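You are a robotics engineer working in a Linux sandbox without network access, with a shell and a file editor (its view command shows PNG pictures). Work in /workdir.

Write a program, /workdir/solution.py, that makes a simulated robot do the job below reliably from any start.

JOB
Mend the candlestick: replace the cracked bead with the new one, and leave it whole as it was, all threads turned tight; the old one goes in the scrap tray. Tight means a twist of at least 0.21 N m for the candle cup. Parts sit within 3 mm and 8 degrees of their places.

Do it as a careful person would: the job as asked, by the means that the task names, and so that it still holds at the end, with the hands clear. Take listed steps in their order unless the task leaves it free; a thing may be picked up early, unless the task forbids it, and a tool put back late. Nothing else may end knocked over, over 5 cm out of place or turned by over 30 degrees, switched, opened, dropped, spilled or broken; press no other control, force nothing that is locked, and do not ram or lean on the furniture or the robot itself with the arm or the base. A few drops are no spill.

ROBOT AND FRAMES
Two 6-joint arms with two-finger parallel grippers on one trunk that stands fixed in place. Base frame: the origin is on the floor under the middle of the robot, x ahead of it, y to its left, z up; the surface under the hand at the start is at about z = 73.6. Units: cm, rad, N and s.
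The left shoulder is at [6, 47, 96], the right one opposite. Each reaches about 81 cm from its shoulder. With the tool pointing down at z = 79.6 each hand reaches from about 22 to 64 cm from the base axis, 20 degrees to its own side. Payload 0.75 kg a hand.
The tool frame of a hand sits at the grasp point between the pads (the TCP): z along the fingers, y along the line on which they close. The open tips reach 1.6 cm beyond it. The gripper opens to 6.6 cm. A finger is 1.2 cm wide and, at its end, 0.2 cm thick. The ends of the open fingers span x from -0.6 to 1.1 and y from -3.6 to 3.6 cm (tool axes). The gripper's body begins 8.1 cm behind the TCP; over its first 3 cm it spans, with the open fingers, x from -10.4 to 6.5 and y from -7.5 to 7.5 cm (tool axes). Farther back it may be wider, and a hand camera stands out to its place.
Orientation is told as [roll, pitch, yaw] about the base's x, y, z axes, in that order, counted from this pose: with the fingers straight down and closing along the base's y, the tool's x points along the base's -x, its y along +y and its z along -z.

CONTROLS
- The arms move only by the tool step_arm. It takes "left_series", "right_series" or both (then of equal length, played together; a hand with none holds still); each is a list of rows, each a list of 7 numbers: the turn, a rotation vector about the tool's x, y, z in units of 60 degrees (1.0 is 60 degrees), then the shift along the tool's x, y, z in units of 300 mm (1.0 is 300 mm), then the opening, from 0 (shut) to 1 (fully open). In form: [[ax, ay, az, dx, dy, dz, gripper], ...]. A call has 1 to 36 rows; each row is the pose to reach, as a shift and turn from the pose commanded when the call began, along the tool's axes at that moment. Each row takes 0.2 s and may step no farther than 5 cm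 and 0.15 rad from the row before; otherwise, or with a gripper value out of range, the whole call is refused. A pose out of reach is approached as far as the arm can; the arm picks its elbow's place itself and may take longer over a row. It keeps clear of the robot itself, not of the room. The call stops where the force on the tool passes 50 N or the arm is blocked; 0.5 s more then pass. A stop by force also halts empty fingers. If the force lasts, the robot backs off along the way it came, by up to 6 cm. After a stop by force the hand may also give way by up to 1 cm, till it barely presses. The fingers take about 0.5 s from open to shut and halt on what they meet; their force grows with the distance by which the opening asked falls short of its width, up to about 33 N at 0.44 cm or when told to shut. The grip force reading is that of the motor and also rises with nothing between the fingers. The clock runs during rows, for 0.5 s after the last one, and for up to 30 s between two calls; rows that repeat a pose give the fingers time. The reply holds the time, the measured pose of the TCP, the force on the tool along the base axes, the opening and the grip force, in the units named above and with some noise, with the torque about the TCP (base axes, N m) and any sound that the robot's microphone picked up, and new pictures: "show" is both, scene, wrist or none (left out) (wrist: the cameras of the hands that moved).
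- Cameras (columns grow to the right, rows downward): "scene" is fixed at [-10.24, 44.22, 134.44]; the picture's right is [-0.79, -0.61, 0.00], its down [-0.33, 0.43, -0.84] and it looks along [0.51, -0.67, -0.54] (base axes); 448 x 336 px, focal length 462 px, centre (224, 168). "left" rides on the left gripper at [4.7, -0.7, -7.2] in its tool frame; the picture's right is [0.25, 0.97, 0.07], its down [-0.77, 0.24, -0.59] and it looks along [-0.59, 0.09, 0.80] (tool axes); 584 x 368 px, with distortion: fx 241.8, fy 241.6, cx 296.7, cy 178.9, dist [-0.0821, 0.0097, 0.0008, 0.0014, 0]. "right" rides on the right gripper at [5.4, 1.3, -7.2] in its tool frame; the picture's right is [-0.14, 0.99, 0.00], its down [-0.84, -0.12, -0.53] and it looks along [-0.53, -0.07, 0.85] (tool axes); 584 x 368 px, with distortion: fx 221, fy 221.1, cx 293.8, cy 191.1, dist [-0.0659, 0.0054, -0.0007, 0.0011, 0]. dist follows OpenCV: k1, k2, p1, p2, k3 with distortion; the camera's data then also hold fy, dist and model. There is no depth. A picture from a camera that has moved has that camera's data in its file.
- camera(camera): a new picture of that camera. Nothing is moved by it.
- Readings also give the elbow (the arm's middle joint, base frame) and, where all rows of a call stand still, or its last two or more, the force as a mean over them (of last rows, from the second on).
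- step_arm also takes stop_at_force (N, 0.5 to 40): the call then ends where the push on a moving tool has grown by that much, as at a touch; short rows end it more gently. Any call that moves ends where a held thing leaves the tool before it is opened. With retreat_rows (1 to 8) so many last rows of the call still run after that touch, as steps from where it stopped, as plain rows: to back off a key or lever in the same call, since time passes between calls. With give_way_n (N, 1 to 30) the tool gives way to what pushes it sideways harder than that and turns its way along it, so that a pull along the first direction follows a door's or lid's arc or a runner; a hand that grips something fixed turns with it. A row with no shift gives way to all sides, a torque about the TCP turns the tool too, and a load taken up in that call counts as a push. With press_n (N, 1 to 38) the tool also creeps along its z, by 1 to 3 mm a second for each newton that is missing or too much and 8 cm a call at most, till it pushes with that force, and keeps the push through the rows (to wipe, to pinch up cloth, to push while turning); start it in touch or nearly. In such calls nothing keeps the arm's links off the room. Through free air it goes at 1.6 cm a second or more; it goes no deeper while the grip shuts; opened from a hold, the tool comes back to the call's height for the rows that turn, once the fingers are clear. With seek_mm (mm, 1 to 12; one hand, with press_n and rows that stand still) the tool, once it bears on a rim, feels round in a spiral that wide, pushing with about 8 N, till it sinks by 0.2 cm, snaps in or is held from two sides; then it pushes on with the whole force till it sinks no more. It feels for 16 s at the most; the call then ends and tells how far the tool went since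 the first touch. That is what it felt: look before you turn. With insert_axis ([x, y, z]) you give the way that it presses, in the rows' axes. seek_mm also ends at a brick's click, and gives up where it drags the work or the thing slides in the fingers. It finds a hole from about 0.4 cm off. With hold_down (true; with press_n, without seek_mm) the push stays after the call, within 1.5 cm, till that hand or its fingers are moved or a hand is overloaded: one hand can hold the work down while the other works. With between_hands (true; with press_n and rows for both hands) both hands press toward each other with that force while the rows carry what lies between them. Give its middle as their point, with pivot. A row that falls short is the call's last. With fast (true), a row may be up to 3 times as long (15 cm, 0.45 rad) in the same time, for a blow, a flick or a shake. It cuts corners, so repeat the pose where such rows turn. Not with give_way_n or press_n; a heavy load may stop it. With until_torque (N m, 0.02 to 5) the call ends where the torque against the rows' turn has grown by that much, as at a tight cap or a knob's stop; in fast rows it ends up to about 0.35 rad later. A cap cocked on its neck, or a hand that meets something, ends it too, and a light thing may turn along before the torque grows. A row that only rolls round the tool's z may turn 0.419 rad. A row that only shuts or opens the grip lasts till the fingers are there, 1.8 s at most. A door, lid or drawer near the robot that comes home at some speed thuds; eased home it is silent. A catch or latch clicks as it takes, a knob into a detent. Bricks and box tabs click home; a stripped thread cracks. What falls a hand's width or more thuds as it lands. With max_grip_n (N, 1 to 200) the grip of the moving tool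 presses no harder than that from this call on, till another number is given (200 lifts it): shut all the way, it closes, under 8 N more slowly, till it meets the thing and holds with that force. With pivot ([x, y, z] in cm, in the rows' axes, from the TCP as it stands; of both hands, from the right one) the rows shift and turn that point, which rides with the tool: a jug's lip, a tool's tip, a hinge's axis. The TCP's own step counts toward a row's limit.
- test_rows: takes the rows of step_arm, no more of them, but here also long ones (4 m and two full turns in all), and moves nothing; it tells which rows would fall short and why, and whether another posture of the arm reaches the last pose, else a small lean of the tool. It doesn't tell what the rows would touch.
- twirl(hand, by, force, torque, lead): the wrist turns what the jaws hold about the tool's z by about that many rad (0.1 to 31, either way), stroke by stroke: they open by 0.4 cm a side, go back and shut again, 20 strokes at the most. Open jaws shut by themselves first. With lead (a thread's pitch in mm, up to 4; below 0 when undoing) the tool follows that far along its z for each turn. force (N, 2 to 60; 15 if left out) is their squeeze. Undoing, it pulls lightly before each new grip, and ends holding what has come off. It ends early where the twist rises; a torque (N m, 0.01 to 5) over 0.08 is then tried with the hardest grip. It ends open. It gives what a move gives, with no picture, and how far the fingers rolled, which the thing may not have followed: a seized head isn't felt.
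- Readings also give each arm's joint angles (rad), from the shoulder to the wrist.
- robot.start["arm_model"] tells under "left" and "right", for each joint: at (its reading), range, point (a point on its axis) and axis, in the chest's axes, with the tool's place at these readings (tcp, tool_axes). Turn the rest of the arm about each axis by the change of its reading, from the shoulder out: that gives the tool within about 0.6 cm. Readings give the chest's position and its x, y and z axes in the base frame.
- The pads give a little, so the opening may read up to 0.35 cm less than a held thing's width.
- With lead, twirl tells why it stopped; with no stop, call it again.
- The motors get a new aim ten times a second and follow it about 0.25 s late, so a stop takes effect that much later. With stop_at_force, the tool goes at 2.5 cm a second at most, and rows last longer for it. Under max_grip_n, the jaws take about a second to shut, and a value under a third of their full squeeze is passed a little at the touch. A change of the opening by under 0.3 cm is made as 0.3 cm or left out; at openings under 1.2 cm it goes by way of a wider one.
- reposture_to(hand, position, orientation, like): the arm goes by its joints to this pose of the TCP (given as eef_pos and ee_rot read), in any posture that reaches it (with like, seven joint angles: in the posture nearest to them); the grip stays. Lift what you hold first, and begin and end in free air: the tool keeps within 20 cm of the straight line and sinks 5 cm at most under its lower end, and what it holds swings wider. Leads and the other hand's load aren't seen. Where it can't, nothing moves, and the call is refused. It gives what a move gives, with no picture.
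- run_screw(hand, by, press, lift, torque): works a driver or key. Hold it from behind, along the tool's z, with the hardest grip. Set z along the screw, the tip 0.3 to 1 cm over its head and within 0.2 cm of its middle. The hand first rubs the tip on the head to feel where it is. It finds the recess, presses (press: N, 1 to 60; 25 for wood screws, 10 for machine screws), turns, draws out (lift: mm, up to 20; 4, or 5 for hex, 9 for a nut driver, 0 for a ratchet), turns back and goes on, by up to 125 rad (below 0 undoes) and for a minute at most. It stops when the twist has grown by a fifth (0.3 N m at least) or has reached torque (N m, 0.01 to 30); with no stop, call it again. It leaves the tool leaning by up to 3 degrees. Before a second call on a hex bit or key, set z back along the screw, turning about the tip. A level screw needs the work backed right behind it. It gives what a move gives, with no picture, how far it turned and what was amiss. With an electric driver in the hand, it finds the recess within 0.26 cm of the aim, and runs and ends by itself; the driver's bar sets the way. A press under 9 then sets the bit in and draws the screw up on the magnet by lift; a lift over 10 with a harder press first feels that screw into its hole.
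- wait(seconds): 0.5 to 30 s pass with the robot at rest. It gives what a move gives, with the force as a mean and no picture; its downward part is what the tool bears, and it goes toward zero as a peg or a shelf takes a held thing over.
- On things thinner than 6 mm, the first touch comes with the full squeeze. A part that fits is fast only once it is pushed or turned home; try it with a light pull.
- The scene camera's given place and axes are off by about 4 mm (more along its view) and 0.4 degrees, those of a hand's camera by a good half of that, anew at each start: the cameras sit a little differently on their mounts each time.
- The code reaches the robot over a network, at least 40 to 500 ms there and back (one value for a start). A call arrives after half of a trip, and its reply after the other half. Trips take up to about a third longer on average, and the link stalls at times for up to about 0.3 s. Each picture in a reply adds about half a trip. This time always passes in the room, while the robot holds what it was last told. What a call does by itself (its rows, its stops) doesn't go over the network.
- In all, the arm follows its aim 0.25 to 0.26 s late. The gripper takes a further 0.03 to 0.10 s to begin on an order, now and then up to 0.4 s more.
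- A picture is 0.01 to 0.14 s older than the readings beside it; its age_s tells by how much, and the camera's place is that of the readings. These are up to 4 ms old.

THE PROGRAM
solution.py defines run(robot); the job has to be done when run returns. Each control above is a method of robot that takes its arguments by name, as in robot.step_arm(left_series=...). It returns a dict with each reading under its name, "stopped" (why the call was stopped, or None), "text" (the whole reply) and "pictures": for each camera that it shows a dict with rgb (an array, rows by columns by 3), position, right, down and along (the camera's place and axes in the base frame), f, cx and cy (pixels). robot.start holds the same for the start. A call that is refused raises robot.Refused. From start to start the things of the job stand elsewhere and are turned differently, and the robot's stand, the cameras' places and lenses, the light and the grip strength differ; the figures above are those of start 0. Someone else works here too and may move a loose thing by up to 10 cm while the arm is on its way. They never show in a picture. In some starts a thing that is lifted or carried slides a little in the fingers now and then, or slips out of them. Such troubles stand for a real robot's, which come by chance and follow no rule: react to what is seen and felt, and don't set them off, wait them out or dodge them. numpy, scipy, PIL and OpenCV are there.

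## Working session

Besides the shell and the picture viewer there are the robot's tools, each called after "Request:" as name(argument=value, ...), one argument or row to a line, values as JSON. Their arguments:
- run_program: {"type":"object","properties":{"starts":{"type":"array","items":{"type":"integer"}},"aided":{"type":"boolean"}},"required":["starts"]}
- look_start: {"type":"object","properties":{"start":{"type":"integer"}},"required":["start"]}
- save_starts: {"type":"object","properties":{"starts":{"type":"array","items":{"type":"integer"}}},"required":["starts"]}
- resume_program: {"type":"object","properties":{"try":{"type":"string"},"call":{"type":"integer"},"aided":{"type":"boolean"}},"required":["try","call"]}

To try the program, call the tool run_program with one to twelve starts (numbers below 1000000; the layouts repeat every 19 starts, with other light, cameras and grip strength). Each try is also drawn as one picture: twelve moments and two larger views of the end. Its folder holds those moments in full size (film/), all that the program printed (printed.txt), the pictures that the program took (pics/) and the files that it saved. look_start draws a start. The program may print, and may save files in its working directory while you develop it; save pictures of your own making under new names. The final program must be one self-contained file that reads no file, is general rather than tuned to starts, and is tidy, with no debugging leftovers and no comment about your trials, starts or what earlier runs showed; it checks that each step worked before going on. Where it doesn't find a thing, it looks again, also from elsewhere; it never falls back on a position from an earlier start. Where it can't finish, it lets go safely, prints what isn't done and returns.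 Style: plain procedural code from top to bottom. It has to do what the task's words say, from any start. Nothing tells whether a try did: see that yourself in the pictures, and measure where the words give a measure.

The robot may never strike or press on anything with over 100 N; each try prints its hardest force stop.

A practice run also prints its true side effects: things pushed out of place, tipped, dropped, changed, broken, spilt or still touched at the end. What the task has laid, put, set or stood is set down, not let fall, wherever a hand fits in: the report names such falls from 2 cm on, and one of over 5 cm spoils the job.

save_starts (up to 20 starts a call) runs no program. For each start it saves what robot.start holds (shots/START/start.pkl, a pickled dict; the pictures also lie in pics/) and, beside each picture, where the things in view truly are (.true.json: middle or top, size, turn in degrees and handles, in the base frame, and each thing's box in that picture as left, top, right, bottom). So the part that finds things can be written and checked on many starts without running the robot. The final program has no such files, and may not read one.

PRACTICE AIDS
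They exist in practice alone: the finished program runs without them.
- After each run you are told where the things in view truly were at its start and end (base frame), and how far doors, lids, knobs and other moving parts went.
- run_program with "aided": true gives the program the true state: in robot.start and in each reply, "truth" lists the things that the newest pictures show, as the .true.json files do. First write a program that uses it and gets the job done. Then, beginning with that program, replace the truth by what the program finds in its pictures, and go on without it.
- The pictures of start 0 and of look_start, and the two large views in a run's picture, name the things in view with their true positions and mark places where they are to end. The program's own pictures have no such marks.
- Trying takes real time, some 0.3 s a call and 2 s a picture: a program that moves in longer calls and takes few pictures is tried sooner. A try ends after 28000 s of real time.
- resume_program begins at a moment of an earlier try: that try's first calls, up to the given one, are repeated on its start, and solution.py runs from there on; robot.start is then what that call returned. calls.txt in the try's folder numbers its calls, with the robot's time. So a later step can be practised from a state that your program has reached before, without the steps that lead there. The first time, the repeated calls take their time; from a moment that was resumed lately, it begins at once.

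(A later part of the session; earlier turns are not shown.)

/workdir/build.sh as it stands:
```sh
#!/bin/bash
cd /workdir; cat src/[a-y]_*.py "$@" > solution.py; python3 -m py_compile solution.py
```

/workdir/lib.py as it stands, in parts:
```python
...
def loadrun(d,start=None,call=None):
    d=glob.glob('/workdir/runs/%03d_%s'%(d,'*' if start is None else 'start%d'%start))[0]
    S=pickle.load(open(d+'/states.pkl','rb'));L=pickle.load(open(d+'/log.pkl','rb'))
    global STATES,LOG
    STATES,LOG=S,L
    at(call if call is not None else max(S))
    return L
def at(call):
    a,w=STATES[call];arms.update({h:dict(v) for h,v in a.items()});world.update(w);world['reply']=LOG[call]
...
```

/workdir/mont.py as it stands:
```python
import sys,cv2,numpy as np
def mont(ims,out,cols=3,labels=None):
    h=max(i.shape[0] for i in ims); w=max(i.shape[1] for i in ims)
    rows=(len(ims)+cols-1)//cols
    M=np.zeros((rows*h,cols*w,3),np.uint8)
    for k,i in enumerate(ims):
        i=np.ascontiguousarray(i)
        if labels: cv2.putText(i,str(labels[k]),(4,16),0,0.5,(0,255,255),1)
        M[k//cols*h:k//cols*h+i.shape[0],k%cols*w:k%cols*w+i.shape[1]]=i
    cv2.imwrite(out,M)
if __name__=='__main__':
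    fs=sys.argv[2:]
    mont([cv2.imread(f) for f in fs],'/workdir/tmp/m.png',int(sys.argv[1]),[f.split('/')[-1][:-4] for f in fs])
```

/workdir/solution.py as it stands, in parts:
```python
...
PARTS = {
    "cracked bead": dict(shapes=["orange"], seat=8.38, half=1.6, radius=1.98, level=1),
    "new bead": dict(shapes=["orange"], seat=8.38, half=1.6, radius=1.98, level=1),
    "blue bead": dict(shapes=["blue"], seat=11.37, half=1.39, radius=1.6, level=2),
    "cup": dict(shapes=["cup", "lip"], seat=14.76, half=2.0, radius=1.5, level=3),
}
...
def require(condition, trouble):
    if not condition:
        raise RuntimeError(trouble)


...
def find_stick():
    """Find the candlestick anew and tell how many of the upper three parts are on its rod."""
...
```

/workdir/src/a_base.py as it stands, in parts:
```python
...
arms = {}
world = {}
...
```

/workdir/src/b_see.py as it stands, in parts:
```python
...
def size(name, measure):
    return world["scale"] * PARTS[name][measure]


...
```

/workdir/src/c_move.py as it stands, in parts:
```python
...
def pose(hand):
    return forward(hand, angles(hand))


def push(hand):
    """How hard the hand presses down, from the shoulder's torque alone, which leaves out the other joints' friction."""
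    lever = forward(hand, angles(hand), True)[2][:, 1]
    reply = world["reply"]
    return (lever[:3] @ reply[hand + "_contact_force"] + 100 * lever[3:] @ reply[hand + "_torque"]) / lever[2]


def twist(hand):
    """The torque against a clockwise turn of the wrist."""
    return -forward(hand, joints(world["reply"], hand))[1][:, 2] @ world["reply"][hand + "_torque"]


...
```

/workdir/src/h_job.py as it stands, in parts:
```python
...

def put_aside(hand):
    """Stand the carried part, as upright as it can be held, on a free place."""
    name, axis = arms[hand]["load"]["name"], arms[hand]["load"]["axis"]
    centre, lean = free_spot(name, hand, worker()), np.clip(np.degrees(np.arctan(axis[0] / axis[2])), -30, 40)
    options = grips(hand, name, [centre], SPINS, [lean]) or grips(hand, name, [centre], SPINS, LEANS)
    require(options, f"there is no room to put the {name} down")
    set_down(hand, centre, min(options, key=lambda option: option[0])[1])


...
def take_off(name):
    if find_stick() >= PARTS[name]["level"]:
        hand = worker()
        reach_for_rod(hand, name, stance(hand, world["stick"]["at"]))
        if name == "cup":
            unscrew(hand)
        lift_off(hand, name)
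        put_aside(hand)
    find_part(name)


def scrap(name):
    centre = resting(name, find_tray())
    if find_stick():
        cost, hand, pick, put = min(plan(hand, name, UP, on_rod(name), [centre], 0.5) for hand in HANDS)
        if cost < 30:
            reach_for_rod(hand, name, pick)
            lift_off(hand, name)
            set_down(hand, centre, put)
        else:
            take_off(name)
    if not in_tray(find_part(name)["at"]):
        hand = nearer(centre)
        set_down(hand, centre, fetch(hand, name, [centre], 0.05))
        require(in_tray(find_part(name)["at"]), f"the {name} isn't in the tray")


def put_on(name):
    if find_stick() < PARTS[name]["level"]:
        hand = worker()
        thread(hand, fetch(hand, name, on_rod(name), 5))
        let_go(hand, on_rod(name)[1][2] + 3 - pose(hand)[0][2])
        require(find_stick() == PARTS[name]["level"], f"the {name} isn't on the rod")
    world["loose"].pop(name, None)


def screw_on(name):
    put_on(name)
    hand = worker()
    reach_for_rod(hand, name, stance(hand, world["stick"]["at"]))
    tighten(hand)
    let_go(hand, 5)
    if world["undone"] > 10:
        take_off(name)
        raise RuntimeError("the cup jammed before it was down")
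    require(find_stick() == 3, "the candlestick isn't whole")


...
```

```bash
cd /workdir && python3 - <<'E'
from tmp.ed import *
sub('h_job.py','''def put_aside(hand):''','''def on_top(name):
    """Look whether the part is on the rod; nothing may be above it or missing below it."""
    missing = PARTS[name]["level"] - find_stick()
    require(missing in (0, 1), "the rod doesn't carry what it should")
    return not missing


def put_aside(hand):''')
sub('h_job.py','if find_stick() >= PARTS[name]["level"]:','if on_top(name):')
sub('h_job.py','    if find_stick():','    if on_top(name):')
sub('h_job.py','if find_stick() < PARTS[name]["level"]:','if not on_top(name):')
sub('h_job.py','require(find_stick() == PARTS[name]["level"], f','require(on_top(name), f')
sub('h_job.py','require(find_stick() == 3,','require(on_top(name),')
E
./build.sh exp/log.py; python3 -m pyflakes solution.py 2>&1 | head; rm -rf runs/00*/log.pkl; df -h . | tail -1
```

```text
python3.13: No module named pyflakes
/dev/vda        252G  2.6G   79G   4% /
```

Request:
run_program(
  starts=[1,2,4,6,7,9,13,16],
  aided=true,
)

```text
start 1: the program ran to its end; ended at 1429 s after 597 calls; force stops 0; side effects: none; picture: runs/014_start1/film.png
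truly, at the start (base frame, cm): candlestick foot middle [40.8, 12.3, 81.9], turned -68.0 degrees; brass spacer middle [40.8, 12.3, 78.5], turned -68.0 degrees; large blue bead middle [40.8, 12.3, 80.4], turned -68.0 degrees; new bead middle [33.5, 22.7, 76.6], turned -58.0 degrees; large blue bead middle [40.8, 12.3, 86.3], turned -68.0 degrees; candle cup middle [40.8, 12.3, 89.7], turned -68.0 degrees; cracked bead middle [40.8, 12.3, 83.3], turned -68.0 degrees; scrap tray top [54.7, -0.9, 75.4], turned 131.0 degrees; repair board middle [42.3, 8.7, 74.6], turned -49.0 degrees; label middle [25.3, 32.7, 79.3], turned -49.0 degrees; scrap tray middle [54.7, -0.9, 76.2], turned 131.0 degrees; label feeder middle [30.0, 36.8, 79.1], turned -49.0 degrees; candlestick leaflet middle [73.9, 20.3, 87.5], turned -60.0 degrees
truly, at the end (base frame, cm): candlestick foot middle [41.3, 12.0, 81.9], turned -70.0 degrees; brass spacer middle [41.2, 12.1, 78.5], turned -70.0 degrees; large blue bead middle [41.2, 12.1, 80.4], turned -70.0 degrees; new bead middle [41.2, 12.0, 83.3], turned 28.0 degrees; large blue bead middle [41.3, 12.1, 86.3], turned -128.0 degrees; candle cup middle [41.3, 12.0, 89.7], turned 160.0 degrees; cracked bead middle [54.5, -1.2, 77.1], turned -77.0 degrees; scrap tray top [54.9, -1.0, 75.4], turned 131.0 degrees; label feeder middle [30.0, 36.8, 79.1], turned -49.0 degrees; label middle [25.3, 32.7, 79.3], turned -49.0 degrees
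truly, parts that move: mailer tuck flap turns from 90 (shut) to 0 (open) degrees: -0 at the start, -0 to -0 on the way, -0 at the end; mailer lid turns from 90 (shut) to 0 (open) degrees: -0 at the start, -0 to -0 on the way, -0 at the end; mailer left lid wing turns from 90 (shut) to 0 (open) degrees: 0 at the start, 0 to 0 on the way, 0 at the end
Trying to put the cracked bead in the tray: row 1 steps farther than a row can; nothing moved.
The candlestick is mended.
real 1186 cpu 21

start 2: the program ran to its end; ended at 1089 s after 539 calls; force stops 0; side effects: stick bead1 is still touched; stick cup is still touched; picture: runs/014_start2/film.png
truly, at the start (base frame, cm): candlestick foot middle [36.8, -6.0, 81.3], turned -58.0 degrees; brass spacer middle [36.8, -6.0, 77.9], turned -58.0 degrees; large blue bead middle [36.8, -6.0, 79.8], turned -58.0 degrees; new bead middle [34.5, 3.5, 76.1], turned -80.0 degrees; large blue bead middle [36.8, -6.0, 85.6], turned -58.0 degrees; candle cup middle [36.8, -6.0, 88.9], turned -58.0 degrees; cracked bead middle [36.8, -6.0, 82.7], turned -58.0 degrees; scrap tray top [36.9, -26.2, 75.0], turned 121.0 degrees; label middle [34.2, 19.1, 78.8], turned -92.0 degrees; scrap tray middle [36.9, -26.2, 75.9], turned 121.0 degrees; label feeder middle [40.4, 18.9, 78.6], turned -92.0 degrees; repair board middle [35.0, -11.7, 74.1], turned -89.0 degrees; candlestick leaflet middle [67.4, -16.6, 87.0], turned -93.0 degrees; mailer right inner wall middle [28.0, 32.6, 73.8], turned to -0.0 degrees (shut 90.0, open 0.0); mailer right wall top middle [28.2, 35.5, 73.8], turned to -0.0 degrees (shut 90.0, open 0.0); mailer right back ear middle [36.1, 38.5, 73.8], turned to 0.0 degrees (shut 90.0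, open 0.0)
truly, at the end (base frame, cm): candlestick foot middle [37.1, -5.5, 81.3], turned -60.0 degrees; brass spacer middle [37.1, -5.5, 77.9], turned -61.0 degrees; large blue bead middle [37.0, -5.5, 79.8], turned -63.0 degrees; new bead middle [37.1, -5.5, 82.7], turned -91.0 degrees; large blue bead middle [37.1, -5.5, 85.6], turned -91.0 degrees; candle cup middle [37.1, -5.5, 88.9], turned 117.0 degrees; cracked bead middle [37.0, -26.2, 76.5], turned -69.0 degrees; scrap tray top [37.1, -26.1, 74.9], turned 121.0 degrees; repair board middle [35.1, -11.6, 74.1], turned -89.0 degrees; scrap tray middle [37.1, -26.1, 75.9], turned 121.0 degrees; label middle [34.2, 19.1, 78.8], turned -92.0 degrees; label feeder middle [40.4, 18.9, 78.6], turned -92.0 degrees; mailer right lid wing middle [44.2, 38.6, 73.8], turned to 0.0 degrees (shut 90.0, open 0.0); mailer lid middle [44.8, 48.4, 73.8], turned to -0.0 degrees (shut 90.0, open 0.0); mailer right outer wall middle [28.5, 38.4, 73.8], turned to -0.0 degrees (shut 90.0, open 0.0); mailer middle [29.4, 49.6, 73.8], turned -95.0 degrees
truly, parts that move: mailer right inner wall turns from 90 (shut) to 0 (open) degrees: -0 at the start, -0 to -0 on the way, -0 at the end; mailer right wall top turns from 90 (shut) to 0 (open) degrees: -0 at the start, -0 to -0 on the way, -0 at the end; mailer right back ear turns from 90 (shut) to 0 (open) degrees: 0 at the start, 0 to 0 on the way, 0 at the end; mailer right outer wall turns from 90 (shut) to 0 (open) degrees: -0 at the start, -0 to -0 on the way, -0 at the end; mailer right lid wing turns from 90 (shut) to 0 (open) degrees: 0 at the start, 0 to 0 on the way, 0 at the end; mailer lid turns from 90 (shut) to 0 (open) degrees: -0 at the start, -0 to -0 on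 the way, -0 at the end; mailer tuck flap turns from 90 (shut) to 0 (open) degrees: -0 at the start, -0 to -0 on the way, -0 at the end; mailer back wall turns from 90 (shut) to 0 (open) degrees: -0 at the start, -0 to -0 on the way, -0 at the end
Trying to screw the cup on tight: row 1 steps farther than a row can; nothing moved.
Trying to screw the cup on tight: row 1 steps farther than a row can; nothing moved.
Trying to screw the cup on tight: row 1 steps farther than a row can; nothing moved.
Trying to screw the cup on tight: row 1 steps farther than a row can; nothing moved.
Trying to screw the cup on tight: row 1 steps farther than a row can; nothing moved.
Trying to screw the cup on tight: row 1 steps farther than a row can; nothing moved.
Trying to get the hands clear: row 1 steps farther than a row can; nothing moved.
Trying to get the hands clear: row 1 steps farther than a row can; nothing moved.
Trying to get the hands clear: row 1 steps farther than a row can; nothing moved.
Trying to get the hands clear: row 1 steps farther than a row can; nothing moved.
Trying to get the hands clear: row 1 steps farther than a row can; nothing moved.
Trying to get the hands clear: row 1 steps farther than a row can; nothing moved.
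Not done: screw the cup on tight.
real 1089 cpu 19

start 4: the program ran to its end; ended at 1374 s after 693 calls; force stops 0; side effects: stick bead1 is still touched; picture: runs/014_start4/film.png
truly, at the start (base frame, cm): candlestick foot middle [41.7, -1.6, 80.4], turned -61.0 degrees; brass spacer middle [41.7, -1.6, 77.2], turned -61.0 degrees; large blue bead middle [41.7, -1.6, 79.0], turned -61.0 degrees; new bead middle [43.9, 6.6, 75.4], turned -81.0 degrees; large blue bead middle [41.7, -1.6, 84.6], turned -61.0 degrees; candle cup middle [41.7, -1.6, 87.8], turned -61.0 degrees; cracked bead middle [41.7, -1.6, 81.8], turned -61.0 degrees; scrap tray top [48.3, -18.0, 74.3], turned -155.0 degrees; label middle [43.3, 22.7, 78.1], turned -88.0 degrees; scrap tray middle [48.3, -18.0, 75.1], turned -155.0 degrees; repair board middle [44.8, -7.4, 73.5], turned -93.0 degrees; label feeder middle [49.5, 22.9, 78.0], turned -88.0 degrees; mailer right front ear middle [40.4, 40.5, 73.2], turned to -0.0 degrees (shut 90.0, open 0.0); candlestick leaflet middle [71.6, -0.3, 86.3], turned -86.0 degrees
truly, at the end (base frame, cm): candlestick foot middle [40.9, -2.4, 80.4], turned -65.0 degrees; brass spacer middle [40.9, -2.4, 77.2], turned -65.0 degrees; large blue bead middle [41.0, -2.4, 78.9], turned -66.0 degrees; new bead middle [40.9, -2.3, 81.8], turned 106.0 degrees; large blue bead middle [40.9, -2.3, 84.6], turned 21.0 degrees; candle cup middle [40.9, -2.4, 87.8], turned 21.0 degrees; cracked bead middle [48.5, -18.3, 75.8], turned -159.0 degrees; scrap tray top [48.4, -17.9, 74.3], turned -155.0 degrees; repair board middle [44.8, -7.3, 73.5], turned -93.0 degrees; scrap tray middle [48.4, -17.9, 75.1], turned -155.0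 degrees; label middle [43.3, 22.7, 78.1], turned -88.0 degrees; label feeder middle [49.5, 22.9, 78.0], turned -88.0 degrees; mailer right front ear middle [40.4, 40.5, 73.2], turned to -0.0 degrees (shut 90.0, open 0.0); candlestick leaflet middle [71.6, -0.3, 86.3], turned -86.0 degrees; mailer front wall middle [34.3, 49.1, 73.2], turned to 0.0 degrees (shut 90.0, open 0.0); mailer right outer wall middle [47.1, 44.2, 73.2], turned to -0.0 degrees (shut 90.0, open 0.0)
truly, parts that move: mailer right front ear turns from 90 (shut) to 0 (open) degrees: -0 at the start, -0 to -0 on the way, -0 at the end; mailer right inner wall turns from 90 (shut) to 0 (open) degrees: -0 at the start, -0 to -0 on the way, -0 at the end; mailer right wall top turns from 90 (shut) to 0 (open) degrees: -0 at the start, -0 to -0 on the way, -0 at the end; mailer right outer wall turns from 90 (shut) to 0 (open) degrees: -0 at the start, -0 to -0 on the way, -0 at the end; mailer front wall turns from 90 (shut) to 0 (open) degrees: 0 at the start, 0 to 0 on the way, 0 at the end; mailer right back ear turns from 90 (shut) to 0 (open) degrees: 0 at the start, 0 to 0 on the way, 0 at the end
Trying to thread the new bead: the fingers didn't close on the new bead.
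Trying to thread the new bead: the new bead isn't where it lay.
Trying to screw the cup on tight: row 1 steps farther than a row can; nothing moved.
Trying to screw the cup on tight: row 1 steps farther than a row can; nothing moved.
Trying to screw the cup on tight: row 1 steps farther than a row can; nothing moved.
Trying to screw the cup on tight: row 1 steps farther than a row can; nothing moved.
Trying to screw the cup on tight: row 1 steps farther than a row can; nothing moved.
Trying to screw the cup on tight: row 1 steps farther than a row can; nothing moved.
Trying to get the hands clear: row 1 steps farther than a row can; nothing moved.
Trying to get the hands clear: row 1 steps farther than a row can; nothing moved.
Trying to get the hands clear: row 1 steps farther than a row can; nothing moved.
Trying to get the hands clear: row 1 steps farther than a row can; nothing moved.
Trying to get the hands clear: row 1 steps farther than a row can; nothing moved.
Trying to get the hands clear: row 1 steps farther than a row can; nothing moved.
Not done: screw the cup on tight.
real 1171 cpu 23

start 6: the program ran to its end; ended at 1050 s after 491 calls; force stops 0; side effects: stick bead1 is still touched; picture: runs/014_start6/film.png
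truly, at the start (base frame, cm): candlestick foot middle [47.3, 8.2, 81.1], turned -43.0 degrees; brass spacer middle [47.3, 8.2, 77.8], turned -43.0 degrees; large blue bead middle [47.3, 8.2, 79.6], turned -43.0 degrees; new bead middle [45.9, 19.0, 75.9], turned -54.0 degrees; large blue bead middle [47.3, 8.2, 85.5], turned -43.0 degrees; candle cup middle [47.3, 8.2, 88.8], turned -43.0 degrees; cracked bead middle [47.3, 8.2, 82.5], turned -43.0 degrees; scrap tray top [59.2, 16.6, 74.8], turned 1.0 degrees; label middle [30.2, 37.3, 78.7], turned -51.0 degrees; label feeder middle [35.0, 41.2, 78.6], turned -51.0 degrees; scrap tray middle [59.2, 16.6, 75.7], turned 1.0 degrees; repair board middle [55.1, 5.6, 74.0], turned -59.0 degrees; mailer right lid wing middle [28.7, 50.7, 73.7], turned to 0.0 degrees (shut 90.0, open 0.0); mailer right inner wall middle [13.3, 42.9, 73.7], turned to -0.0 degrees (shut 90.0, open 0.0); mailer right back ear middle [20.7, 49.6, 73.7], turned to 0.0 degrees (shut 90.0, open 0.0); mailer right wall top middle [13.2, 45.7, 73.7], turned to -0.0 degrees (shut 90.0, open 0.0)
truly, at the end (base frame, cm): candlestick foot middle [48.2, 7.8, 81.1], turned -49.0 degrees; large blue bead middle [48.3, 7.8, 79.6], turned -50.0 degrees; new bead middle [48.2, 7.8, 82.5], turned 51.0 degrees; large blue bead middle [48.2, 7.8, 85.4], turned 159.0 degrees; candle cup middle [48.2, 7.8, 88.7], turned 164.0 degrees; cracked bead middle [59.4, 16.6, 76.3], turned -89.0 degrees; repair board middle [55.4, 5.4, 74.0], turned -59.0 degrees; scrap tray middle [59.5, 16.3, 75.7], turned 1.0 degrees; candlestick leaflet middle [79.3, 23.9, 86.9], turned -56.0 degrees; label middle [30.2, 37.3, 78.7], turned -51.0 degrees; label feeder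 middle [35.0, 41.2, 78.6], turned -51.0 degrees
truly, parts that move: mailer right lid wing turns from 90 (shut) to 0 (open) degrees: 0 at the start, 0 to 0 on the way, 0 at the end; mailer right inner wall turns from 90 (shut) to 0 (open) degrees: -0 at the start, -0 to -0 on the way, -0 at the end; mailer right back ear turns from 90 (shut) to 0 (open) degrees: 0 at the start, 0 to 0 on the way, 0 at the end; mailer right wall top turns from 90 (shut) to 0 (open) degrees: -0 at the start, -0 to -0 on the way, -0 at the end; mailer tuck flap turns from 90 (shut) to 0 (open) degrees: -0 at the start, -0 to -0 on the way, -0 at the end; mailer lid turns from 90 (shut) to 0 (open) degrees: -0 at the start, -0 to -0 on the way, -0 at the end; mailer back wall turns from 90 (shut) to 0 (open) degrees: -0 at the start, -0 to -0 on the way, -0 at the end; mailer right outer wall turns from 90 (shut) to 0 (open) degrees: -0 at the start, -0 to -0 on the way, -0 at the end
Trying to screw the cup on tight: row 1 steps farther than a row can; nothing moved.
Trying to screw the cup on tight: row 1 steps farther than a row can; nothing moved.
Trying to screw the cup on tight: row 1 steps farther than a row can; nothing moved.
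Trying to screw the cup on tight: row 1 steps farther than a row can; nothing moved.
Trying to screw the cup on tight: row 1 steps farther than a row can; nothing moved.
Trying to screw the cup on tight: row 1 steps farther than a row can; nothing moved.
Trying to get the hands clear: row 1 steps farther than a row can; nothing moved.
Trying to get the hands clear: row 1 steps farther than a row can; nothing moved.
Trying to get the hands clear: row 1 steps farther than a row can; nothing moved.
Trying to get the hands clear: row 1 steps farther than a row can; nothing moved.
Trying to get the hands clear: row 1 steps farther than a row can; nothing moved.
Trying to get the hands clear: row 1 steps farther than a row can; nothing moved.
Not done: screw the cup on tight.
real 1100 cpu 17

start 7: the program ran to its end; ended at 1345 s after 618 calls; force stops 1, the hardest at 50 N; side effects: none; picture: runs/014_start7/film.png
truly, at the start (base frame, cm): candlestick foot middle [36.0, -12.9, 82.0], turned -59.0 degrees; brass spacer middle [36.0, -12.9, 78.9], turned -59.0 degrees; large blue bead middle [36.0, -12.9, 80.6], turned -59.0 degrees; new bead middle [32.2, 3.4, 77.1], turned -81.0 degrees; large blue bead middle [36.0, -12.9, 86.2], turned -59.0 degrees; candle cup middle [36.0, -12.9, 89.3], turned -59.0 degrees; cracked bead middle [36.0, -12.9, 83.4], turned -59.0 degrees; scrap tray top [36.9, -26.5, 76.0], turned 159.0 degrees; repair board middle [33.7, -11.6, 75.2], turned -87.0 degrees; label middle [33.8, 25.8, 79.9], turned -86.0 degrees; scrap tray middle [36.9, -26.5, 77.0], turned 159.0 degrees; label feeder middle [40.0, 26.3, 79.8], turned -86.0 degrees; candlestick leaflet middle [66.3, -0.4, 88.1], turned -82.0 degrees
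truly, at the end (base frame, cm): candlestick foot middle [40.7, -10.3, 82.0], turned -35.0 degrees; brass spacer middle [40.6, -10.3, 78.9], turned -35.0 degrees; large blue bead middle [40.7, -10.3, 80.6], turned -68.0 degrees; new bead middle [40.7, -10.2, 83.4], turned -50.0 degrees; large blue bead middle [40.7, -10.3, 86.2], turned -69.0 degrees; candle cup middle [40.7, -10.3, 89.3], turned 150.0 degrees; cracked bead middle [37.3, -26.3, 77.5], turned 140.0 degrees; scrap tray top [37.0, -26.4, 76.0], turned 159.0 degrees; mailer right inner wall middle [36.8, 42.4, 75.0], turned to -0.0 degrees (shut 90.0, open 0.0); mailer right wall top middle [35.7, 45.1, 75.0], turned to -0.0 degrees (shut 90.0, open 0.0); label middle [33.8, 25.8, 79.9], turned -86.0 degrees; mailer right outer wall middle [34.6, 47.8, 75.0], turned to -0.0 degrees (shut 90.0, open 0.0); label feeder middle [40.0, 26.3, 79.8], turned -86.0 degrees; mailer right back ear middle [41.4, 51.3, 75.0], turned to 0.0 degrees (shut 90.0, open 0.0); scrap tray middle [37.0, -26.4, 77.0], turned 159.0 degrees; mailer right front ear middle [27.2, 45.7, 75.0], turned to -0.0 degrees (shut 90.0, open 0.0)
truly, parts that move: mailer right inner wall turns from 90 (shut) to 0 (open) degrees: -0 at the start, -0 to -0 on the way, -0 at the end; mailer right wall top turns from 90 (shut) to 0 (open) degrees: -0 at the start, -0 to -0 on the way, -0 at the end; mailer right outer wall turns from 90 (shut) to 0 (open) degrees: -0 at the start, -0 to -0 on the way, -0 at the end; mailer right back ear turns from 90 (shut) to 0 (open) degrees: 0 at the start, 0 to 0 on the way, 0 at the end; mailer right front ear turns from 90 (shut) to 0 (open) degrees: -0 at the start, -0 to -0 on the way, -0 at the end
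Trying to screw the cup on tight: stopped in row 2 (right hand): the force on the tool passed its limit at 50 N (the readings are from after the stop); the commanded pose is now the measured one.
Trying to screw the cup on tight: the candlestick isn't where it stood.
The candlestick is mended.
real 1221 cpu 22

start 9: the program ran to its end; ended at 1433 s after 656 calls; force stops 0; side effects: stick cup is still touched; picture: runs/014_start9/film.png
truly, at the start (base frame, cm): candlestick foot middle [47.6, 8.5, 82.2], turned -27.0 degrees; brass spacer middle [47.6, 8.5, 78.9], turned -27.0 degrees; large blue bead middle [47.6, 8.5, 80.7], turned -27.0 degrees; new bead middle [40.1, 16.0, 77.2], turned -58.0 degrees; large blue bead middle [47.6, 8.5, 86.4], turned -27.0 degrees; candle cup middle [47.6, 8.5, 89.6], turned -27.0 degrees; cracked bead middle [47.6, 8.5, 83.6], turned -27.0 degrees; scrap tray top [52.1, -6.9, 76.0], turned 48.0 degrees; label middle [28.4, 29.8, 79.8], turned -50.0 degrees; label feeder middle [33.2, 33.8, 79.7], turned -50.0 degrees; repair board middle [46.9, 3.1, 75.2], turned -54.0 degrees; scrap tray middle [52.1, -6.9, 76.9], turned 48.0 degrees; mailer right inner wall middle [26.1, 39.4, 74.9], turned to -0.0 degrees (shut 90.0, open 0.0); mailer right front ear middle [16.6, 36.1, 74.9], turned to -0.0 degrees (shut 90.0, open 0.0); mailer right wall top middle [23.6, 40.8, 74.9], turned to -0.0 degrees (shut 90.0, open 0.0); mailer right outer wall middle [21.1, 42.3, 74.9], turned to -0.0 degrees (shut 90.0, open 0.0)
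truly, at the end (base frame, cm): candlestick foot middle [47.8, 8.4, 82.2], turned -33.0 degrees; brass spacer middle [47.8, 8.3, 78.9], turned -33.0 degrees; large blue bead middle [47.8, 8.3, 80.7], turned -33.0 degrees; new bead middle [47.8, 8.3, 83.5], turned -156.0 degrees; large blue bead middle [47.8, 8.3, 86.4], turned 28.0 degrees; candle cup middle [47.8, 8.4, 89.6], turned -109.0 degrees; cracked bead middle [53.5, -7.4, 77.5], turned 12.0 degrees; scrap tray top [52.2, -7.0, 76.0], turned 47.0 degrees; repair board middle [47.0, 3.0, 75.2], turned -54.0 degrees; scrap tray middle [52.2, -7.0, 76.9], turned 47.0 degrees; label feeder middle [33.2, 33.8, 79.7], turned -50.0 degrees; candlestick leaflet middle [78.8, 21.6, 88.1], turned -67.0 degrees
truly, parts that move: mailer right inner wall turns from 90 (shut) to 0 (open) degrees: -0 at the start, -0 to -0 on the way, -0 at the end; mailer right front ear turns from 90 (shut) to 0 (open) degrees: -0 at the start, -0 to -0 on the way, -0 at the end; mailer right wall top turns from 90 (shut) to 0 (open) degrees: -0 at the start, -0 to -0 on the way, -0 at the end; mailer right outer wall turns from 90 (shut) to 0 (open) degrees: -0 at the start, -0 to -0 on the way, -0 at the end; mailer right back ear turns from 90 (shut) to 0 (open) degrees: 0 at the start, 0 to 0 on the way, 0 at the end; mailer right lid wing turns from 90 (shut) to 0 (open) degrees: 0 at the start, 0 to 0 on the way, 0 at the end; mailer back wall turns from 90 (shut) to 0 (open) degrees: -0 at the start, -0 to -0 on the way, -0 at the end
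Trying to screw the cup on tight: row 1 steps farther than a row can; nothing moved.
Trying to screw the cup on tight: row 1 steps farther than a row can; nothing moved.
Trying to screw the cup on tight: row 1 steps farther than a row can; nothing moved.
Trying to screw the cup on tight: row 1 steps farther than a row can; nothing moved.
Trying to screw the cup on tight: row 1 steps farther than a row can; nothing moved.
Trying to screw the cup on tight: row 1 steps farther than a row can; nothing moved.
Trying to get the hands clear: row 1 steps farther than a row can; nothing moved.
Trying to get the hands clear: row 1 steps farther than a row can; nothing moved.
Trying to get the hands clear: row 1 steps farther than a row can; nothing moved.
Trying to get the hands clear: row 1 steps farther than a row can; nothing moved.
Trying to get the hands clear: row 1 steps farther than a row can; nothing moved.
Trying to get the hands clear: row 1 steps farther than a row can; nothing moved.
Not done: screw the cup on tight.
real 1222 cpu 22

start 13: the program ran to its end; ended at 1170 s after 499 calls; force stops 0; side effects: none; picture: runs/014_start13/film.png
truly, at the start (base frame, cm): candlestick foot middle [40.1, -7.8, 80.6], turned -41.0 degrees; brass spacer middle [40.1, -7.8, 77.2], turned -41.0 degrees; large blue bead middle [40.1, -7.8, 79.1], turned -41.0 degrees; new bead middle [35.0, 1.5, 75.4], turned -74.0 degrees; large blue bead middle [40.1, -7.8, 84.9], turned -41.0 degrees; candle cup middle [40.1, -7.8, 88.2], turned -41.0 degrees; cracked bead middle [40.1, -7.8, 82.0], turned -41.0 degrees; scrap tray top [43.6, -28.7, 74.3], turned 106.0 degrees; label middle [35.2, 23.6, 78.1], turned -86.0 degrees; label feeder middle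 [41.4, 24.0, 78.0], turned -86.0 degrees; repair board middle [36.3, -13.9, 73.5], turned -83.0 degrees; scrap tray middle [43.6, -28.7, 75.2], turned 106.0 degrees; mailer right lid wing middle [35.9, 34.8, 73.2], turned to 0.0 degrees (shut 90.0, open 0.0); mailer right inner wall middle [18.9, 31.6, 73.2], turned to -0.0 degrees (shut 90.0, open 0.0); mailer right back ear middle [27.9, 36.1, 73.2], turned to 0.0 degrees (shut 90.0, open 0.0); mailer right wall top middle [19.6, 34.4, 73.2], turned to -0.0 degrees (shut 90.0, open 0.0)
truly, at the end (base frame, cm): candlestick foot middle [39.8, -7.6, 80.6], turned -39.0 degrees; brass spacer middle [39.8, -7.5, 77.2], turned -39.0 degrees; large blue bead middle [39.8, -7.5, 79.1], turned -39.0 degrees; new bead middle [39.7, -7.6, 82.0], turned -29.0 degrees; large blue bead middle [39.7, -7.5, 84.9], turned -35.0 degrees; candle cup middle [39.8, -7.6, 88.2], turned -106.0 degrees; cracked bead middle [43.7, -28.7, 75.8], turned -57.0 degrees; scrap tray top [43.7, -28.5, 74.3], turned 106.0 degrees; scrap tray middle [43.7, -28.5, 75.2], turned 106.0 degrees; repair board middle [36.4, -13.8, 73.5], turned -83.0 degrees
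truly, parts that move: mailer right lid wing turns from 90 (shut) to 0 (open) degrees: 0 at the start, 0 to 0 on the way, 0 at the end; mailer right inner wall turns from 90 (shut) to 0 (open) degrees: -0 at the start, -0 to -0 on the way, -0 at the end; mailer right back ear turns from 90 (shut) to 0 (open) degrees: 0 at the start, 0 to 0 on the way, 0 at the end; mailer right wall top turns from 90 (shut) to 0 (open) degrees: -0 at the start, -0 to -0 on the way, -0 at the end; mailer tuck flap turns from 90 (shut) to 0 (open) degrees: -0 at the start, -0 to -0 on the way, -0 at the end; mailer lid turns from 90 (shut) to 0 (open) degrees: -0 at the start, -0 to -0 on the way, -0 at the end; mailer right outer wall turns from 90 (shut) to 0 (open) degrees: -0 at the start, -0 to -0 on the way, -0 at the end; mailer back wall turns from 90 (shut) to 0 (open) degrees: -0 at the start, -0 to -0 on the way, -0 at the end
The candlestick is mended.
real 1043 cpu 18

start 16: the program ran to its end; ended at 1182 s after 517 calls; force stops 0; side effects: stick cup is still touched; picture: runs/014_start16/film.png
truly, at the start (base frame, cm): candlestick foot middle [35.8, 1.9, 80.7], turned -117.0 degrees; brass spacer middle [35.8, 1.9, 77.6], turned -117.0 degrees; large blue bead middle [35.8, 1.9, 79.3], turned -117.0 degrees; new bead middle [35.9, 10.7, 75.8], turned -94.0 degrees; large blue bead middle [35.8, 2.0, 84.8], turned -117.0 degrees; candle cup middle [35.8, 1.9, 88.0], turned -117.0 degrees; cracked bead middle [35.8, 1.9, 82.1], turned -117.0 degrees; scrap tray top [36.3, -14.1, 74.7], turned -175.0 degrees; label middle [35.3, 25.2, 78.6], turned -85.0 degrees; label feeder middle [41.5, 25.7, 78.5], turned -85.0 degrees; scrap tray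 middle [36.3, -14.1, 75.5], turned -175.0 degrees; repair board middle [34.6, -4.9, 73.9], turned -85.0 degrees; mailer right front ear middle [28.0, 38.9, 73.7], turned to -0.0 degrees (shut 90.0, open 0.0); mailer right inner wall middle [38.0, 39.9, 73.7], turned to -0.0 degrees (shut 90.0, open 0.0); mailer right wall top middle [35.9, 41.8, 73.7], turned to -0.0 degrees (shut 90.0, open 0.0); mailer right outer wall middle [33.8, 43.9, 73.7], turned to -0.0 degrees (shut 90.0, open 0.0)
truly, at the end (base frame, cm): candlestick foot middle [35.9, 2.0, 80.7], turned -111.0 degrees; brass spacer middle [35.9, 2.0, 77.6], turned -111.0 degrees; large blue bead middle [35.9, 2.0, 79.3], turned -111.0 degrees; new bead middle [35.9, 2.0, 82.1], turned 109.0 degrees; large blue bead middle [35.9, 2.0, 84.9], turned -113.0 degrees; candle cup middle [25.9, 9.5, 76.2], turned -167.0 degrees; cracked bead middle [36.5, -14.3, 76.2], turned -92.0 degrees; scrap tray top [36.3, -14.2, 74.7], turned -175.0 degrees; repair board middle [34.7, -5.0, 73.9], turned -85.0 degrees; label middle [35.3, 25.2, 78.6], turned -85.0 degrees; label feeder middle [41.5, 25.7, 78.5], turned -85.0 degrees; scrap tray middle [36.3, -14.2, 75.5], turned -175.0 degrees; mailer right front ear middle [28.0, 38.9, 73.7], turned to -0.0 degrees (shut 90.0, open 0.0); mailer right inner wall middle [38.0, 39.9, 73.7], turned to -0.0 degrees (shut 90.0, open 0.0); mailer right outer wall middle [33.8, 43.9, 73.7], turned to -0.0 degrees (shut 90.0, open 0.0); mailer middle [25.7, 51.7, 73.7], turned -44.0 degrees
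truly, parts that move: mailer right front ear turns from 90 (shut) to 0 (open) degrees: -0 at the start, -0 to -0 on the way, -0 at the end; mailer right inner wall turns from 90 (shut) to 0 (open) degrees: -0 at the start, -0 to -0 on the way, -0 at the end; mailer right wall top turns from 90 (shut) to 0 (open) degrees: -0 at the start, -0 to -0 on the way, -0 at the end; mailer right outer wall turns from 90 (shut) to 0 (open) degrees: -0 at the start, -0 to -0 on the way, -0 at the end; mailer right back ear turns from 90 (shut) to 0 (open) degrees: 0 at the start, 0 to 0 on the way, 0 at the end; mailer right lid wing turns from 90 (shut) to 0 (open) degrees: 0 at the start, 0 to 0 on the way, 0 at the end; mailer front wall turns from 90 (shut) to 0 (open) degrees: 0 at the start, 0 to 0 on the way, 0 at the end
Trying to screw the cup on tight: the cup doesn't go on the rod.
Trying to screw the cup on tight: the cup doesn't get down to its place.
Trying to screw the cup on tight: the cup doesn't get down to its place.
Trying to screw the cup on tight: the cup doesn't get down to its place.
Trying to screw the cup on tight: the cup doesn't get down to its place.
Trying to screw the cup on tight: the cup doesn't get down to its place.
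Trying to get the hands clear: the cup doesn't get down to its place.
Trying to get the hands clear: the cup doesn't get down to its place.
Trying to get the hands clear: the cup doesn't get down to its place.
Trying to get the hands clear: the cup doesn't get down to its place.
Trying to get the hands clear: the cup doesn't get down to its place.
Trying to get the hands clear: the cup doesn't get down to its place.
Not done: screw the cup on tight.
real 1041 cpu 20
```

```bash
cd /workdir && cat > tmp/tw.py <<'E'
from lib import *
import lib,warnings
warnings.simplefilter('ignore')
for s in sys.argv[2:]:
  L=loadrun(int(sys.argv[1]),int(s));print('==',s)
  for i,r in enumerate(L):
    if i and r['stack'][-3:]==['turn_cup','roll','play']:
      at(i);h='left' if 'left_series' in r['args'] else 'right'
      n=len(r['args'][h+'_series'])
      print(f"{i} u{world['undone']:.1f}" if n>3 else '','T%.2f'%twist(h),'p%.0f'%push(h),'z%.1f'%(pose(h)[0][2]-world['bench']-size('cup','seat')),'w%.2f'%r[h+'_width'] if n<3 else '','S' if r['stopped'] else '',end='|')
  print()
E
python3 tmp/tw.py 14 1 2 4 6 7 9 13 | sed 's/0\././g; s/  */ /g'
```

```text
== 1
67 u.3 T-.06 p18 z.7 |82 u5.5 T-.04 p9 z.5 |95 u1.8 T-.03 p9 z.6 |104 u16.0 T-.01 p9 z.8 |112 u21.2 T.01 p1 z.6 |123 u26.5 T-.01 p5 z.7 |129 u31.0 T.01 p0 z.5 |514 u25.8 T.02 p8 z.4 |530 u2.5 T.03 p13 z.5 |538 u15.3 T.05 p6 z.4 |548 u1.0 T.13 p11 z.3 |563 u9.8 T-.23 p1 z.4 S| T.31 p14 z.5 w2.94 | T.35 p18 z.5 w2.92 | T.19 p26 z.4 w2.94 | T.20 p22 z.4 w2.90 | T.35 p25 z.3 w2.90 | T.40 p27 z.2 w2.90 |
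== 2
65 u.3 T-.06 p16 z.7 |71 u5.5 T-.06 p2 z.5 |85 u1.8 T-.01 p9 z.5 |99 u16.0 T-.06 p13 z.5 |108 u21.2 T-.06 p11 z.6 |116 u26.5 T-.03 p8 z.5 |125 u31.0 T-.00 p1 z.6 |430 u25.8 T.03 p11 z.5 |444 u2.5 T.02 p0 z.5 |458 u15.3 T-.01 p14 z.8 |472 u1.0 T.01 p8 z.7 |488 u8.7 T-.14 p8 z1.0 S| T.21 p24 z.8 w2.90 | T.27 p19 z.7 w2.90 | T.08 p19 z.6 w2.90 | T.12 p19 z.3 w2.87 | T.24 p21 z-.1 w2.87 | T.14 p22 z-1.0 w2.75 | T.28 p27 z-1.1 w2.73 | T.31 p29 z-1.1 w2.73 | T.28 p32 z-1.1 w2.73 | T.26 p32 z-1.0 w2.73 | T.28 p32 z-1.0 w2.73 | T.28 p32 z-1.0 w2.73 | T.28 p32 z-1.0 w2.73 | T.31 p31 z-1.0 w2.73 | T.34 p32 z-1.0 w2.73 |
== 4
86 u.3 T-.04 p19 z.7 |95 u5.5 T-.07 p13 z.5 |104 u1.8 T.02 p3 z.6 |117 u16.0 T-.04 p3 z.7 |130 u21.2 T-.01 p3 z.8 |138 u26.5 T-.01 p8 z.6 |152 u31.0 T-.06 p9 z.3 |580 u25.8 T.01 p-1 z.3 |593 u2.5 T.05 p3 z.5 |600 u15.3 T.04 p-0 z.3 |613 u1.0 T.02 p1 z.3 |625 u4.8 T.07 p14 z.2 |638 u4.5 T-.15 p1 z.4 S| T.22 p19 z.6 w2.78 | T.26 p14 z.5 w2.78 | T.16 p17 z.2 w2.78 | T.15 p22 z-.2 w2.74 | T.07 p24 z-.8 w2.69 | T.10 p23 z-.9 w2.69 | T.23 p28 z-1.0 w2.64 | T.27 p25 z-1.0 w2.64 | T.26 p26 z-1.0 w2.64 | T.26 p37 z-1.0 w2.64 | T.31 p36 z-1.0 w2.64 | T.29 p30 z-1.0 w2.64 | T.32 p34 z-1.0 w2.64 | T.28 p36 z-1.0 w2.64 | T.30 p33 z-1.0 w2.64 | T.31 p49 z-1.0 w2.64 |
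== 6
66 u.3 T-.06 p17 z.6 |75 u5.5 T.01 p4 z.6 |82 u1.8 T-.06 p8 z.7 |90 u16.0 T-.02 p1 z.7 |97 u21.2 T-.02 p8 z.4 |106 u26.5 T-.02 p6 z.7 |113 u31.0 T-.04 p9 z.6 |387 u25.8 T-.00 p12 z.4 |398 u2.5 T.07 p11 z.5 |407 u15.3 T.00 p12 z.4 |417 u1.0 T.04 p6 z.9 |427 u4.8 T.02 p7 z.3 |437 u.4 T-.12 p-0 z.5 S| T.20 p18 z.5 w2.90 | T.21 p21 z.3 w2.87 | T.10 p22 z.3 w2.87 | T.22 p22 z.1 w2.83 | T.25 p23 z-.0 w2.83 | T.28 p27 z-.8 w2.80 | T.31 p26 z-.9 w2.80 | T.23 p38 z-1.2 w2.73 | T.27 p36 z-1.2 w2.73 | T.27 p33 z-1.2 w2.73 | T.28 p33 z-1.2 w2.73 | T.36 p26 z-1.2 w2.73 | T.29 p41 z-1.2 w2.76 | T.28 p43 z-1.2 w2.76 | T.31 p29 z-1.2 w2.76 | T.32 p44 z-1.2 w2.76 |
== 7
77 u.3 T.01 p17 z.5 |91 u5.5 T.02 p14 z.5 |99 u1.8 T-.01 p3 z.5 |109 u16.0 T-.03 p13 z.5 |119 u21.2 T-.04 p13 z.5 |131 u26.5 T-.02 p4 z.4 |139 u31.0 T-.02 p8 z.4 |458 u25.8 T.01 p4 z.2 |467 u2.5 T.06 p10 z.1 |479 u15.3 T-.00 p7 z.3 |491 u1.0 T.07 p12 z.2 |504 u9.3 T-.22 p7 z.3 S| T.13 p17 z-2.2 w2.79 | T.23 p16 z-2.1 w2.79 | T.28 p19 z-2.0 w2.79 | T.25 p20 z-2.2 w2.79 | T.31 p23 z-2.1 w2.79 | T.24 p24 z-2.1 w2.79 | T.30 p28 z-2.2 w2.79 | T.33 p29 z-2.2 w2.79 | T.26 p30 z-2.2 w2.79 | T.35 p30 z-2.2 w2.79 | T.35 p33 z-2.1 w2.79 |596 u8.4 T-.12 p-0 z.6 S| T.38 p17 z.5 w2.73 | T.42 p19 z.4 w2.73 |
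== 9
69 u.3 T-.07 p8 z.5 |83 u5.5 T-.04 p13 z.9 |90 u1.8 T-.02 p2 z.6 |97 u16.0 T-.01 p10 z.4 |112 u21.2 T-.02 p11 z.5 |125 u26.5 T-.05 p11 z.6 |137 u31.0 T.02 p0 z.6 |552 u25.8 T.07 p13 z.9 |561 u2.5 T.05 p3 z.8 |575 u15.3 T.05 p13 z.2 |591 u1.0 T.07 p6 z.4 |604 u4.8 T.03 p7 z.7 |615 u2.7 T-.22 p8 z.4 S| T.22 p17 z.4 w2.76 | T.10 p24 z.2 w2.75 | T.18 p22 z.2 w2.75 | T.26 p18 z.2 w2.74 | T.33 p18 z-.0 w2.72 | T.37 p24 z-.3 w2.69 | T.41 p27 z-.4 w2.71 |
== 13
72 u.3 T-.03 p21 z.3 |83 u5.5 T-.01 p-0 z1.0 |90 u1.8 T-.05 p9 z.7 |99 u16.0 T-.01 p6 z.6 |109 u21.2 T-.02 p14 z.7 |116 u26.5 T-.02 p9 z.7 |124 u31.0 T-.04 p11 z.5 |422 u25.8 T.08 p8 z.4 |436 u2.5 T.03 p7 z.4 |444 u15.3 T.05 p1 z.6 |453 u1.0 T.02 p15 z.4 |468 u4.8 T.18 p17 z.6 | T.21 p18 z.4 w2.83 | T.21 p19 z.3 w2.83 | T.28 p22 z.3 w2.83 | T.31 p28 z.2 w2.85 | T.34 p21 z.2 w2.83 | T.39 p26 z.2 w2.83 |
```

```bash
cd /workdir && ls exp old; grep -l "pickle.load\|b64" exp/* old/* 2>/dev/null; grep -h -m2 "pickle.load\|b64" exp/* | cut -c1-200; cat > tmp/t.py <<'E'
from lib import *
import lib,warnings
warnings.simplefilter('ignore')
for s in (1,2,4,6,7,9,13,16):
  L=loadrun(14,s);print(s,'scale %.3f'%world['scale'],end=' ')
  for i,r in enumerate(L):
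    if i and 'pinch' in r['stack'] and 'take_hold' in r['stack']:
      h='left' if 'left_series' in r['args'] else 'right';at(i+1);l=arms[h]['load']
      if l: print(l['name'][:3],'%.2f'%(r[h+'_width']-2*size(l['name'],'radius')),'%.0f'%r[h+'_finger_force'],end=' | ')
  print()
L=loadrun(14,7)
for i in range(503,575):
    at(i);r=L[i];h='right'
    if i<525 or i>556: print(i,'.'.join(r['stack'][1:4]),pose(h)[0],'p%.0f'%push(h),r[h+'_width'],r[h+'_contact_force'],[t['centre'] for t in r.get('truth',[]) if 'cup' in t['name']] if r['pictures'] else '', world['stick']['at'] if r['pictures'] else '')
E
python3 tmp/t.py
```

```text
exp:
e1.py
e2.py
e3.py
e4.py
e5.py
e6.py
e7.py
e8.py
log.py
s1.py

old:
src1
src2
exp/e1.py
exp/e2.py
exp/e3.py
exp/e4.py
exp/e5.py
    a,w=pickle.load(open('/workdir/tmp/cals.pkl','rb'))[0]
    a,w=pickle.load(open('/workdir/tmp/cals.pkl','rb'))[0]
    a,w=pickle.load(open('/workdir/tmp/cals.pkl','rb'))[0]
    a,w=pickle.load(open('/workdir/tmp/cals.pkl','rb'))[0]
    a,w=pickle.load(open('/workdir/tmp/cals.pkl','rb'))[0]
1 scale 0.992 cup -0.04 32 | blu -0.17 32 | cra -0.13 32 | cra -0.11 32 | cra -0.13 32 | new -0.13 32 | blu -0.21 32 | cup -0.04 32 | 
2 scale 0.977 cup -0.09 33 | blu -0.23 33 | cra -0.13 33 | new -0.10 32 | blu -0.23 33 | cup -0.09 33 | 
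4 scale 0.938 cup -0.05 33 | blu -0.17 33 | cra -0.11 33 | new -0.11 33 | new -0.11 33 | new -0.18 33 | blu -0.19 33 | cup -0.07 33 | 
6 scale 0.971 cup -0.08 33 | blu -0.14 33 | cra -0.06 33 | new -0.13 34 | blu -0.21 33 | cup -0.08 33 | 
7 scale 0.926 cup -0.03 34 | blu -0.19 33 | cra -0.12 33 | new -0.10 33 | blu -0.17 33 | cup -0.05 33 | 
9 scale 0.940 cup -0.05 33 | blu -0.18 33 | cra -0.12 33 | cra -0.13 33 | cra -0.21 33 | cra -0.13 32 | new -0.13 33 | blu -0.20 33 | cup -0.05 32 | 
13 scale 0.963 cup -0.04 33 | blu -0.13 33 | cra -0.06 33 | new -0.09 34 | blu -0.13 33 | cup -0.06 33 | 
16 scale 0.923 cup -0.04 33 | blu -0.19 33 | cra -0.08 33 | new -0.12 33 | blu -0.19 34 | cup -0.04 33 | 
503 tighten.turn_cup.press [ 35.38 -12.93  89.7 ] p12 2.75 [-7.2, -6.1, 12.6]  
504 tighten.turn_cup.roll [ 35.38 -12.82  89.76] p7 2.75 [-1.0, -1.1, 7.6]  
505 tighten.wind.move [ 35.76 -12.21  89.63] p21 2.77 [-5.3, -9.2, 24.0]  
506 tighten.wind.set_grip [ 35.55 -12.02  88.41] p2 5.78 [0.4, 1.1, 2.3]  
507 tighten.wind.roll [ 35.46 -12.02  88.09] p2 5.78 [-0.5, -0.5, 1.8]  
508 tighten.wind.look [ 35.46 -12.02  88.09] p1 5.78 [0.0, -0.4, 1.4] [[36.2, -12.0, 89.3]] [ 35.94 -12.2   75.57]
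509 tighten.wind.settle [ 35.51 -11.74  85.73] p-2 5.78 [-3.6, -4.1, -0.7]  
510 tighten.wind.settle [ 35.77 -11.71  86.74] p-3 5.78 [-0.2, 0.0, -3.3]  
511 tighten.wind.settle [ 36.01 -11.7   86.99] p-2 5.78 [-0.1, -0.3, -2.4]  
512 tighten.wind.settle [ 36.23 -11.73  87.49] p-2 5.78 [-0.8, -1.1, -2.5]  
513 tighten.pinch.set_grip [ 36.21 -11.75  87.58] p-0 2.79 [1.7, 1.2, -0.8]  
514 tighten.turn_cup.press [ 36.18 -11.78  87.58] p-1 2.79 [-0.3, -0.8, -0.8]  
515 tighten.turn_cup.press [ 36.12 -11.8   87.57] p-0 2.79 [-2.8, -3.6, 0.4]  
516 tighten.turn_cup.press [ 36.14 -11.77  87.58] p-0 2.79 [-1.2, -1.5, -0.1]  
517 tighten.turn_cup.press [ 36.12 -11.8   87.57] p-1 2.79 [-3.5, -2.8, 0.2]  
518 tighten.turn_cup.press [ 36.13 -11.79  87.5 ] p-0 2.79 [-3.2, -2.8, 0.7]  
519 tighten.turn_cup.press [ 36.17 -11.74  87.49] p5 2.79 [-5.5, -4.4, 5.7]  
520 tighten.turn_cup.press [ 36.21 -11.69  87.54] p9 2.79 [-7.4, -6.9, 10.6]  
521 tighten.turn_cup.press [ 36.19 -11.72  87.46] p13 2.79 [-8.4, -7.5, 14.9]  
522 tighten.turn_cup.press [ 36.21 -11.7   87.49] p16 2.79 [-7.0, -4.1, 17.3]  
523 tighten.turn_cup.press [ 36.21 -11.7   87.49] p17 2.79 [-6.6, -5.4, 19.2]  
524 tighten.turn_cup.roll [ 35.97 -11.54  87.3 ] p17 2.79 [-8.0, -4.9, 18.1]  
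557 reach_for_rod.settle.move [38.02 -9.96 89.51] p-2 6.59 [-0.7, 0.2, -2.3]  
558 reach_for_rod.settle.move [ 38.09 -10.03  89.76] p-2 6.59 [-0.5, -0.7, -1.7]  
559 reach_for_rod.settle.move [37.72 -9.78 89.84] p-1 6.59 [1.0, 0.8, -1.4]  
560 reach_for_rod.settle.move [ 37.96 -10.18  89.84] p-2 6.59 [-0.7, -0.8, -2.2]  
561 tighten.wind.move [38.35 -9.96 89.86] p-3 6.59 [-0.7, 0.5, -2.2]  
562 tighten.wind.set_grip [38.44 -9.85 89.86] p-2 5.8 [-0.2, 0.4, -1.7]  
563 tighten.wind.roll [38.5  -9.99 89.96] p-2 5.82 [-2.8, -2.7, -1.6]  
564 tighten.wind.look [38.5  -9.99 89.96] p-2 5.82 [-1.7, -2.6, -2.2] [[40.7, -10.6, 89.4]] [ 37.25 -10.78  75.56]
565 let_go.move.send [38.8  -9.65 90.04] p1 5.82 [-0.4, -1.2, 1.2]  
566 let_go.set_grip.hold_still [38.83 -9.62 90.04] p-2 6.59 [-0.1, -1.8, -2.1]  
567 let_go.rise.move [39.34 -9.18 93.92] p-3 6.59 [-1.0, -0.8, -3.2]  
568 put_on.on_top.find_stick [39.67 -8.67 98.14] p-2 6.59 [0.9, 0.8, -2.3]  
569 put_on.on_top.find_stick [ 29.65 -19.25  97.94] p-0 6.59 [3.5, 3.1, 0.0]  
570 put_on.on_top.find_stick [ 29.57 -19.33  97.82] p1 6.59 [3.1, 3.5, 1.1] [[40.7, -10.8, 89.3]] [ 40.5  -11.14  75.75]
571 reach_for_rod.travel.cross_to [ 40.73 -10.92  95.77] p-2 6.59 [-4.6, -4.8, -2.1]  
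572 reach_for_rod.look.hold_still [ 40.73 -10.92  95.77] p-1 6.59 [-5.0, -4.8, -1.4] [[40.7, -10.8, 89.3]] [ 40.57 -11.12  75.51]
573 reach_for_rod.move.send [ 41.22 -10.64  92.74] p1 6.59 [2.1, 1.3, 1.3]  
574 reach_for_rod.look.hold_still [ 41.22 -10.64  92.74] p2 6.59 [1.3, 0.9, 1.7] [[40.7, -10.8, 89.3]] [ 40.58 -11.    75.58]
```

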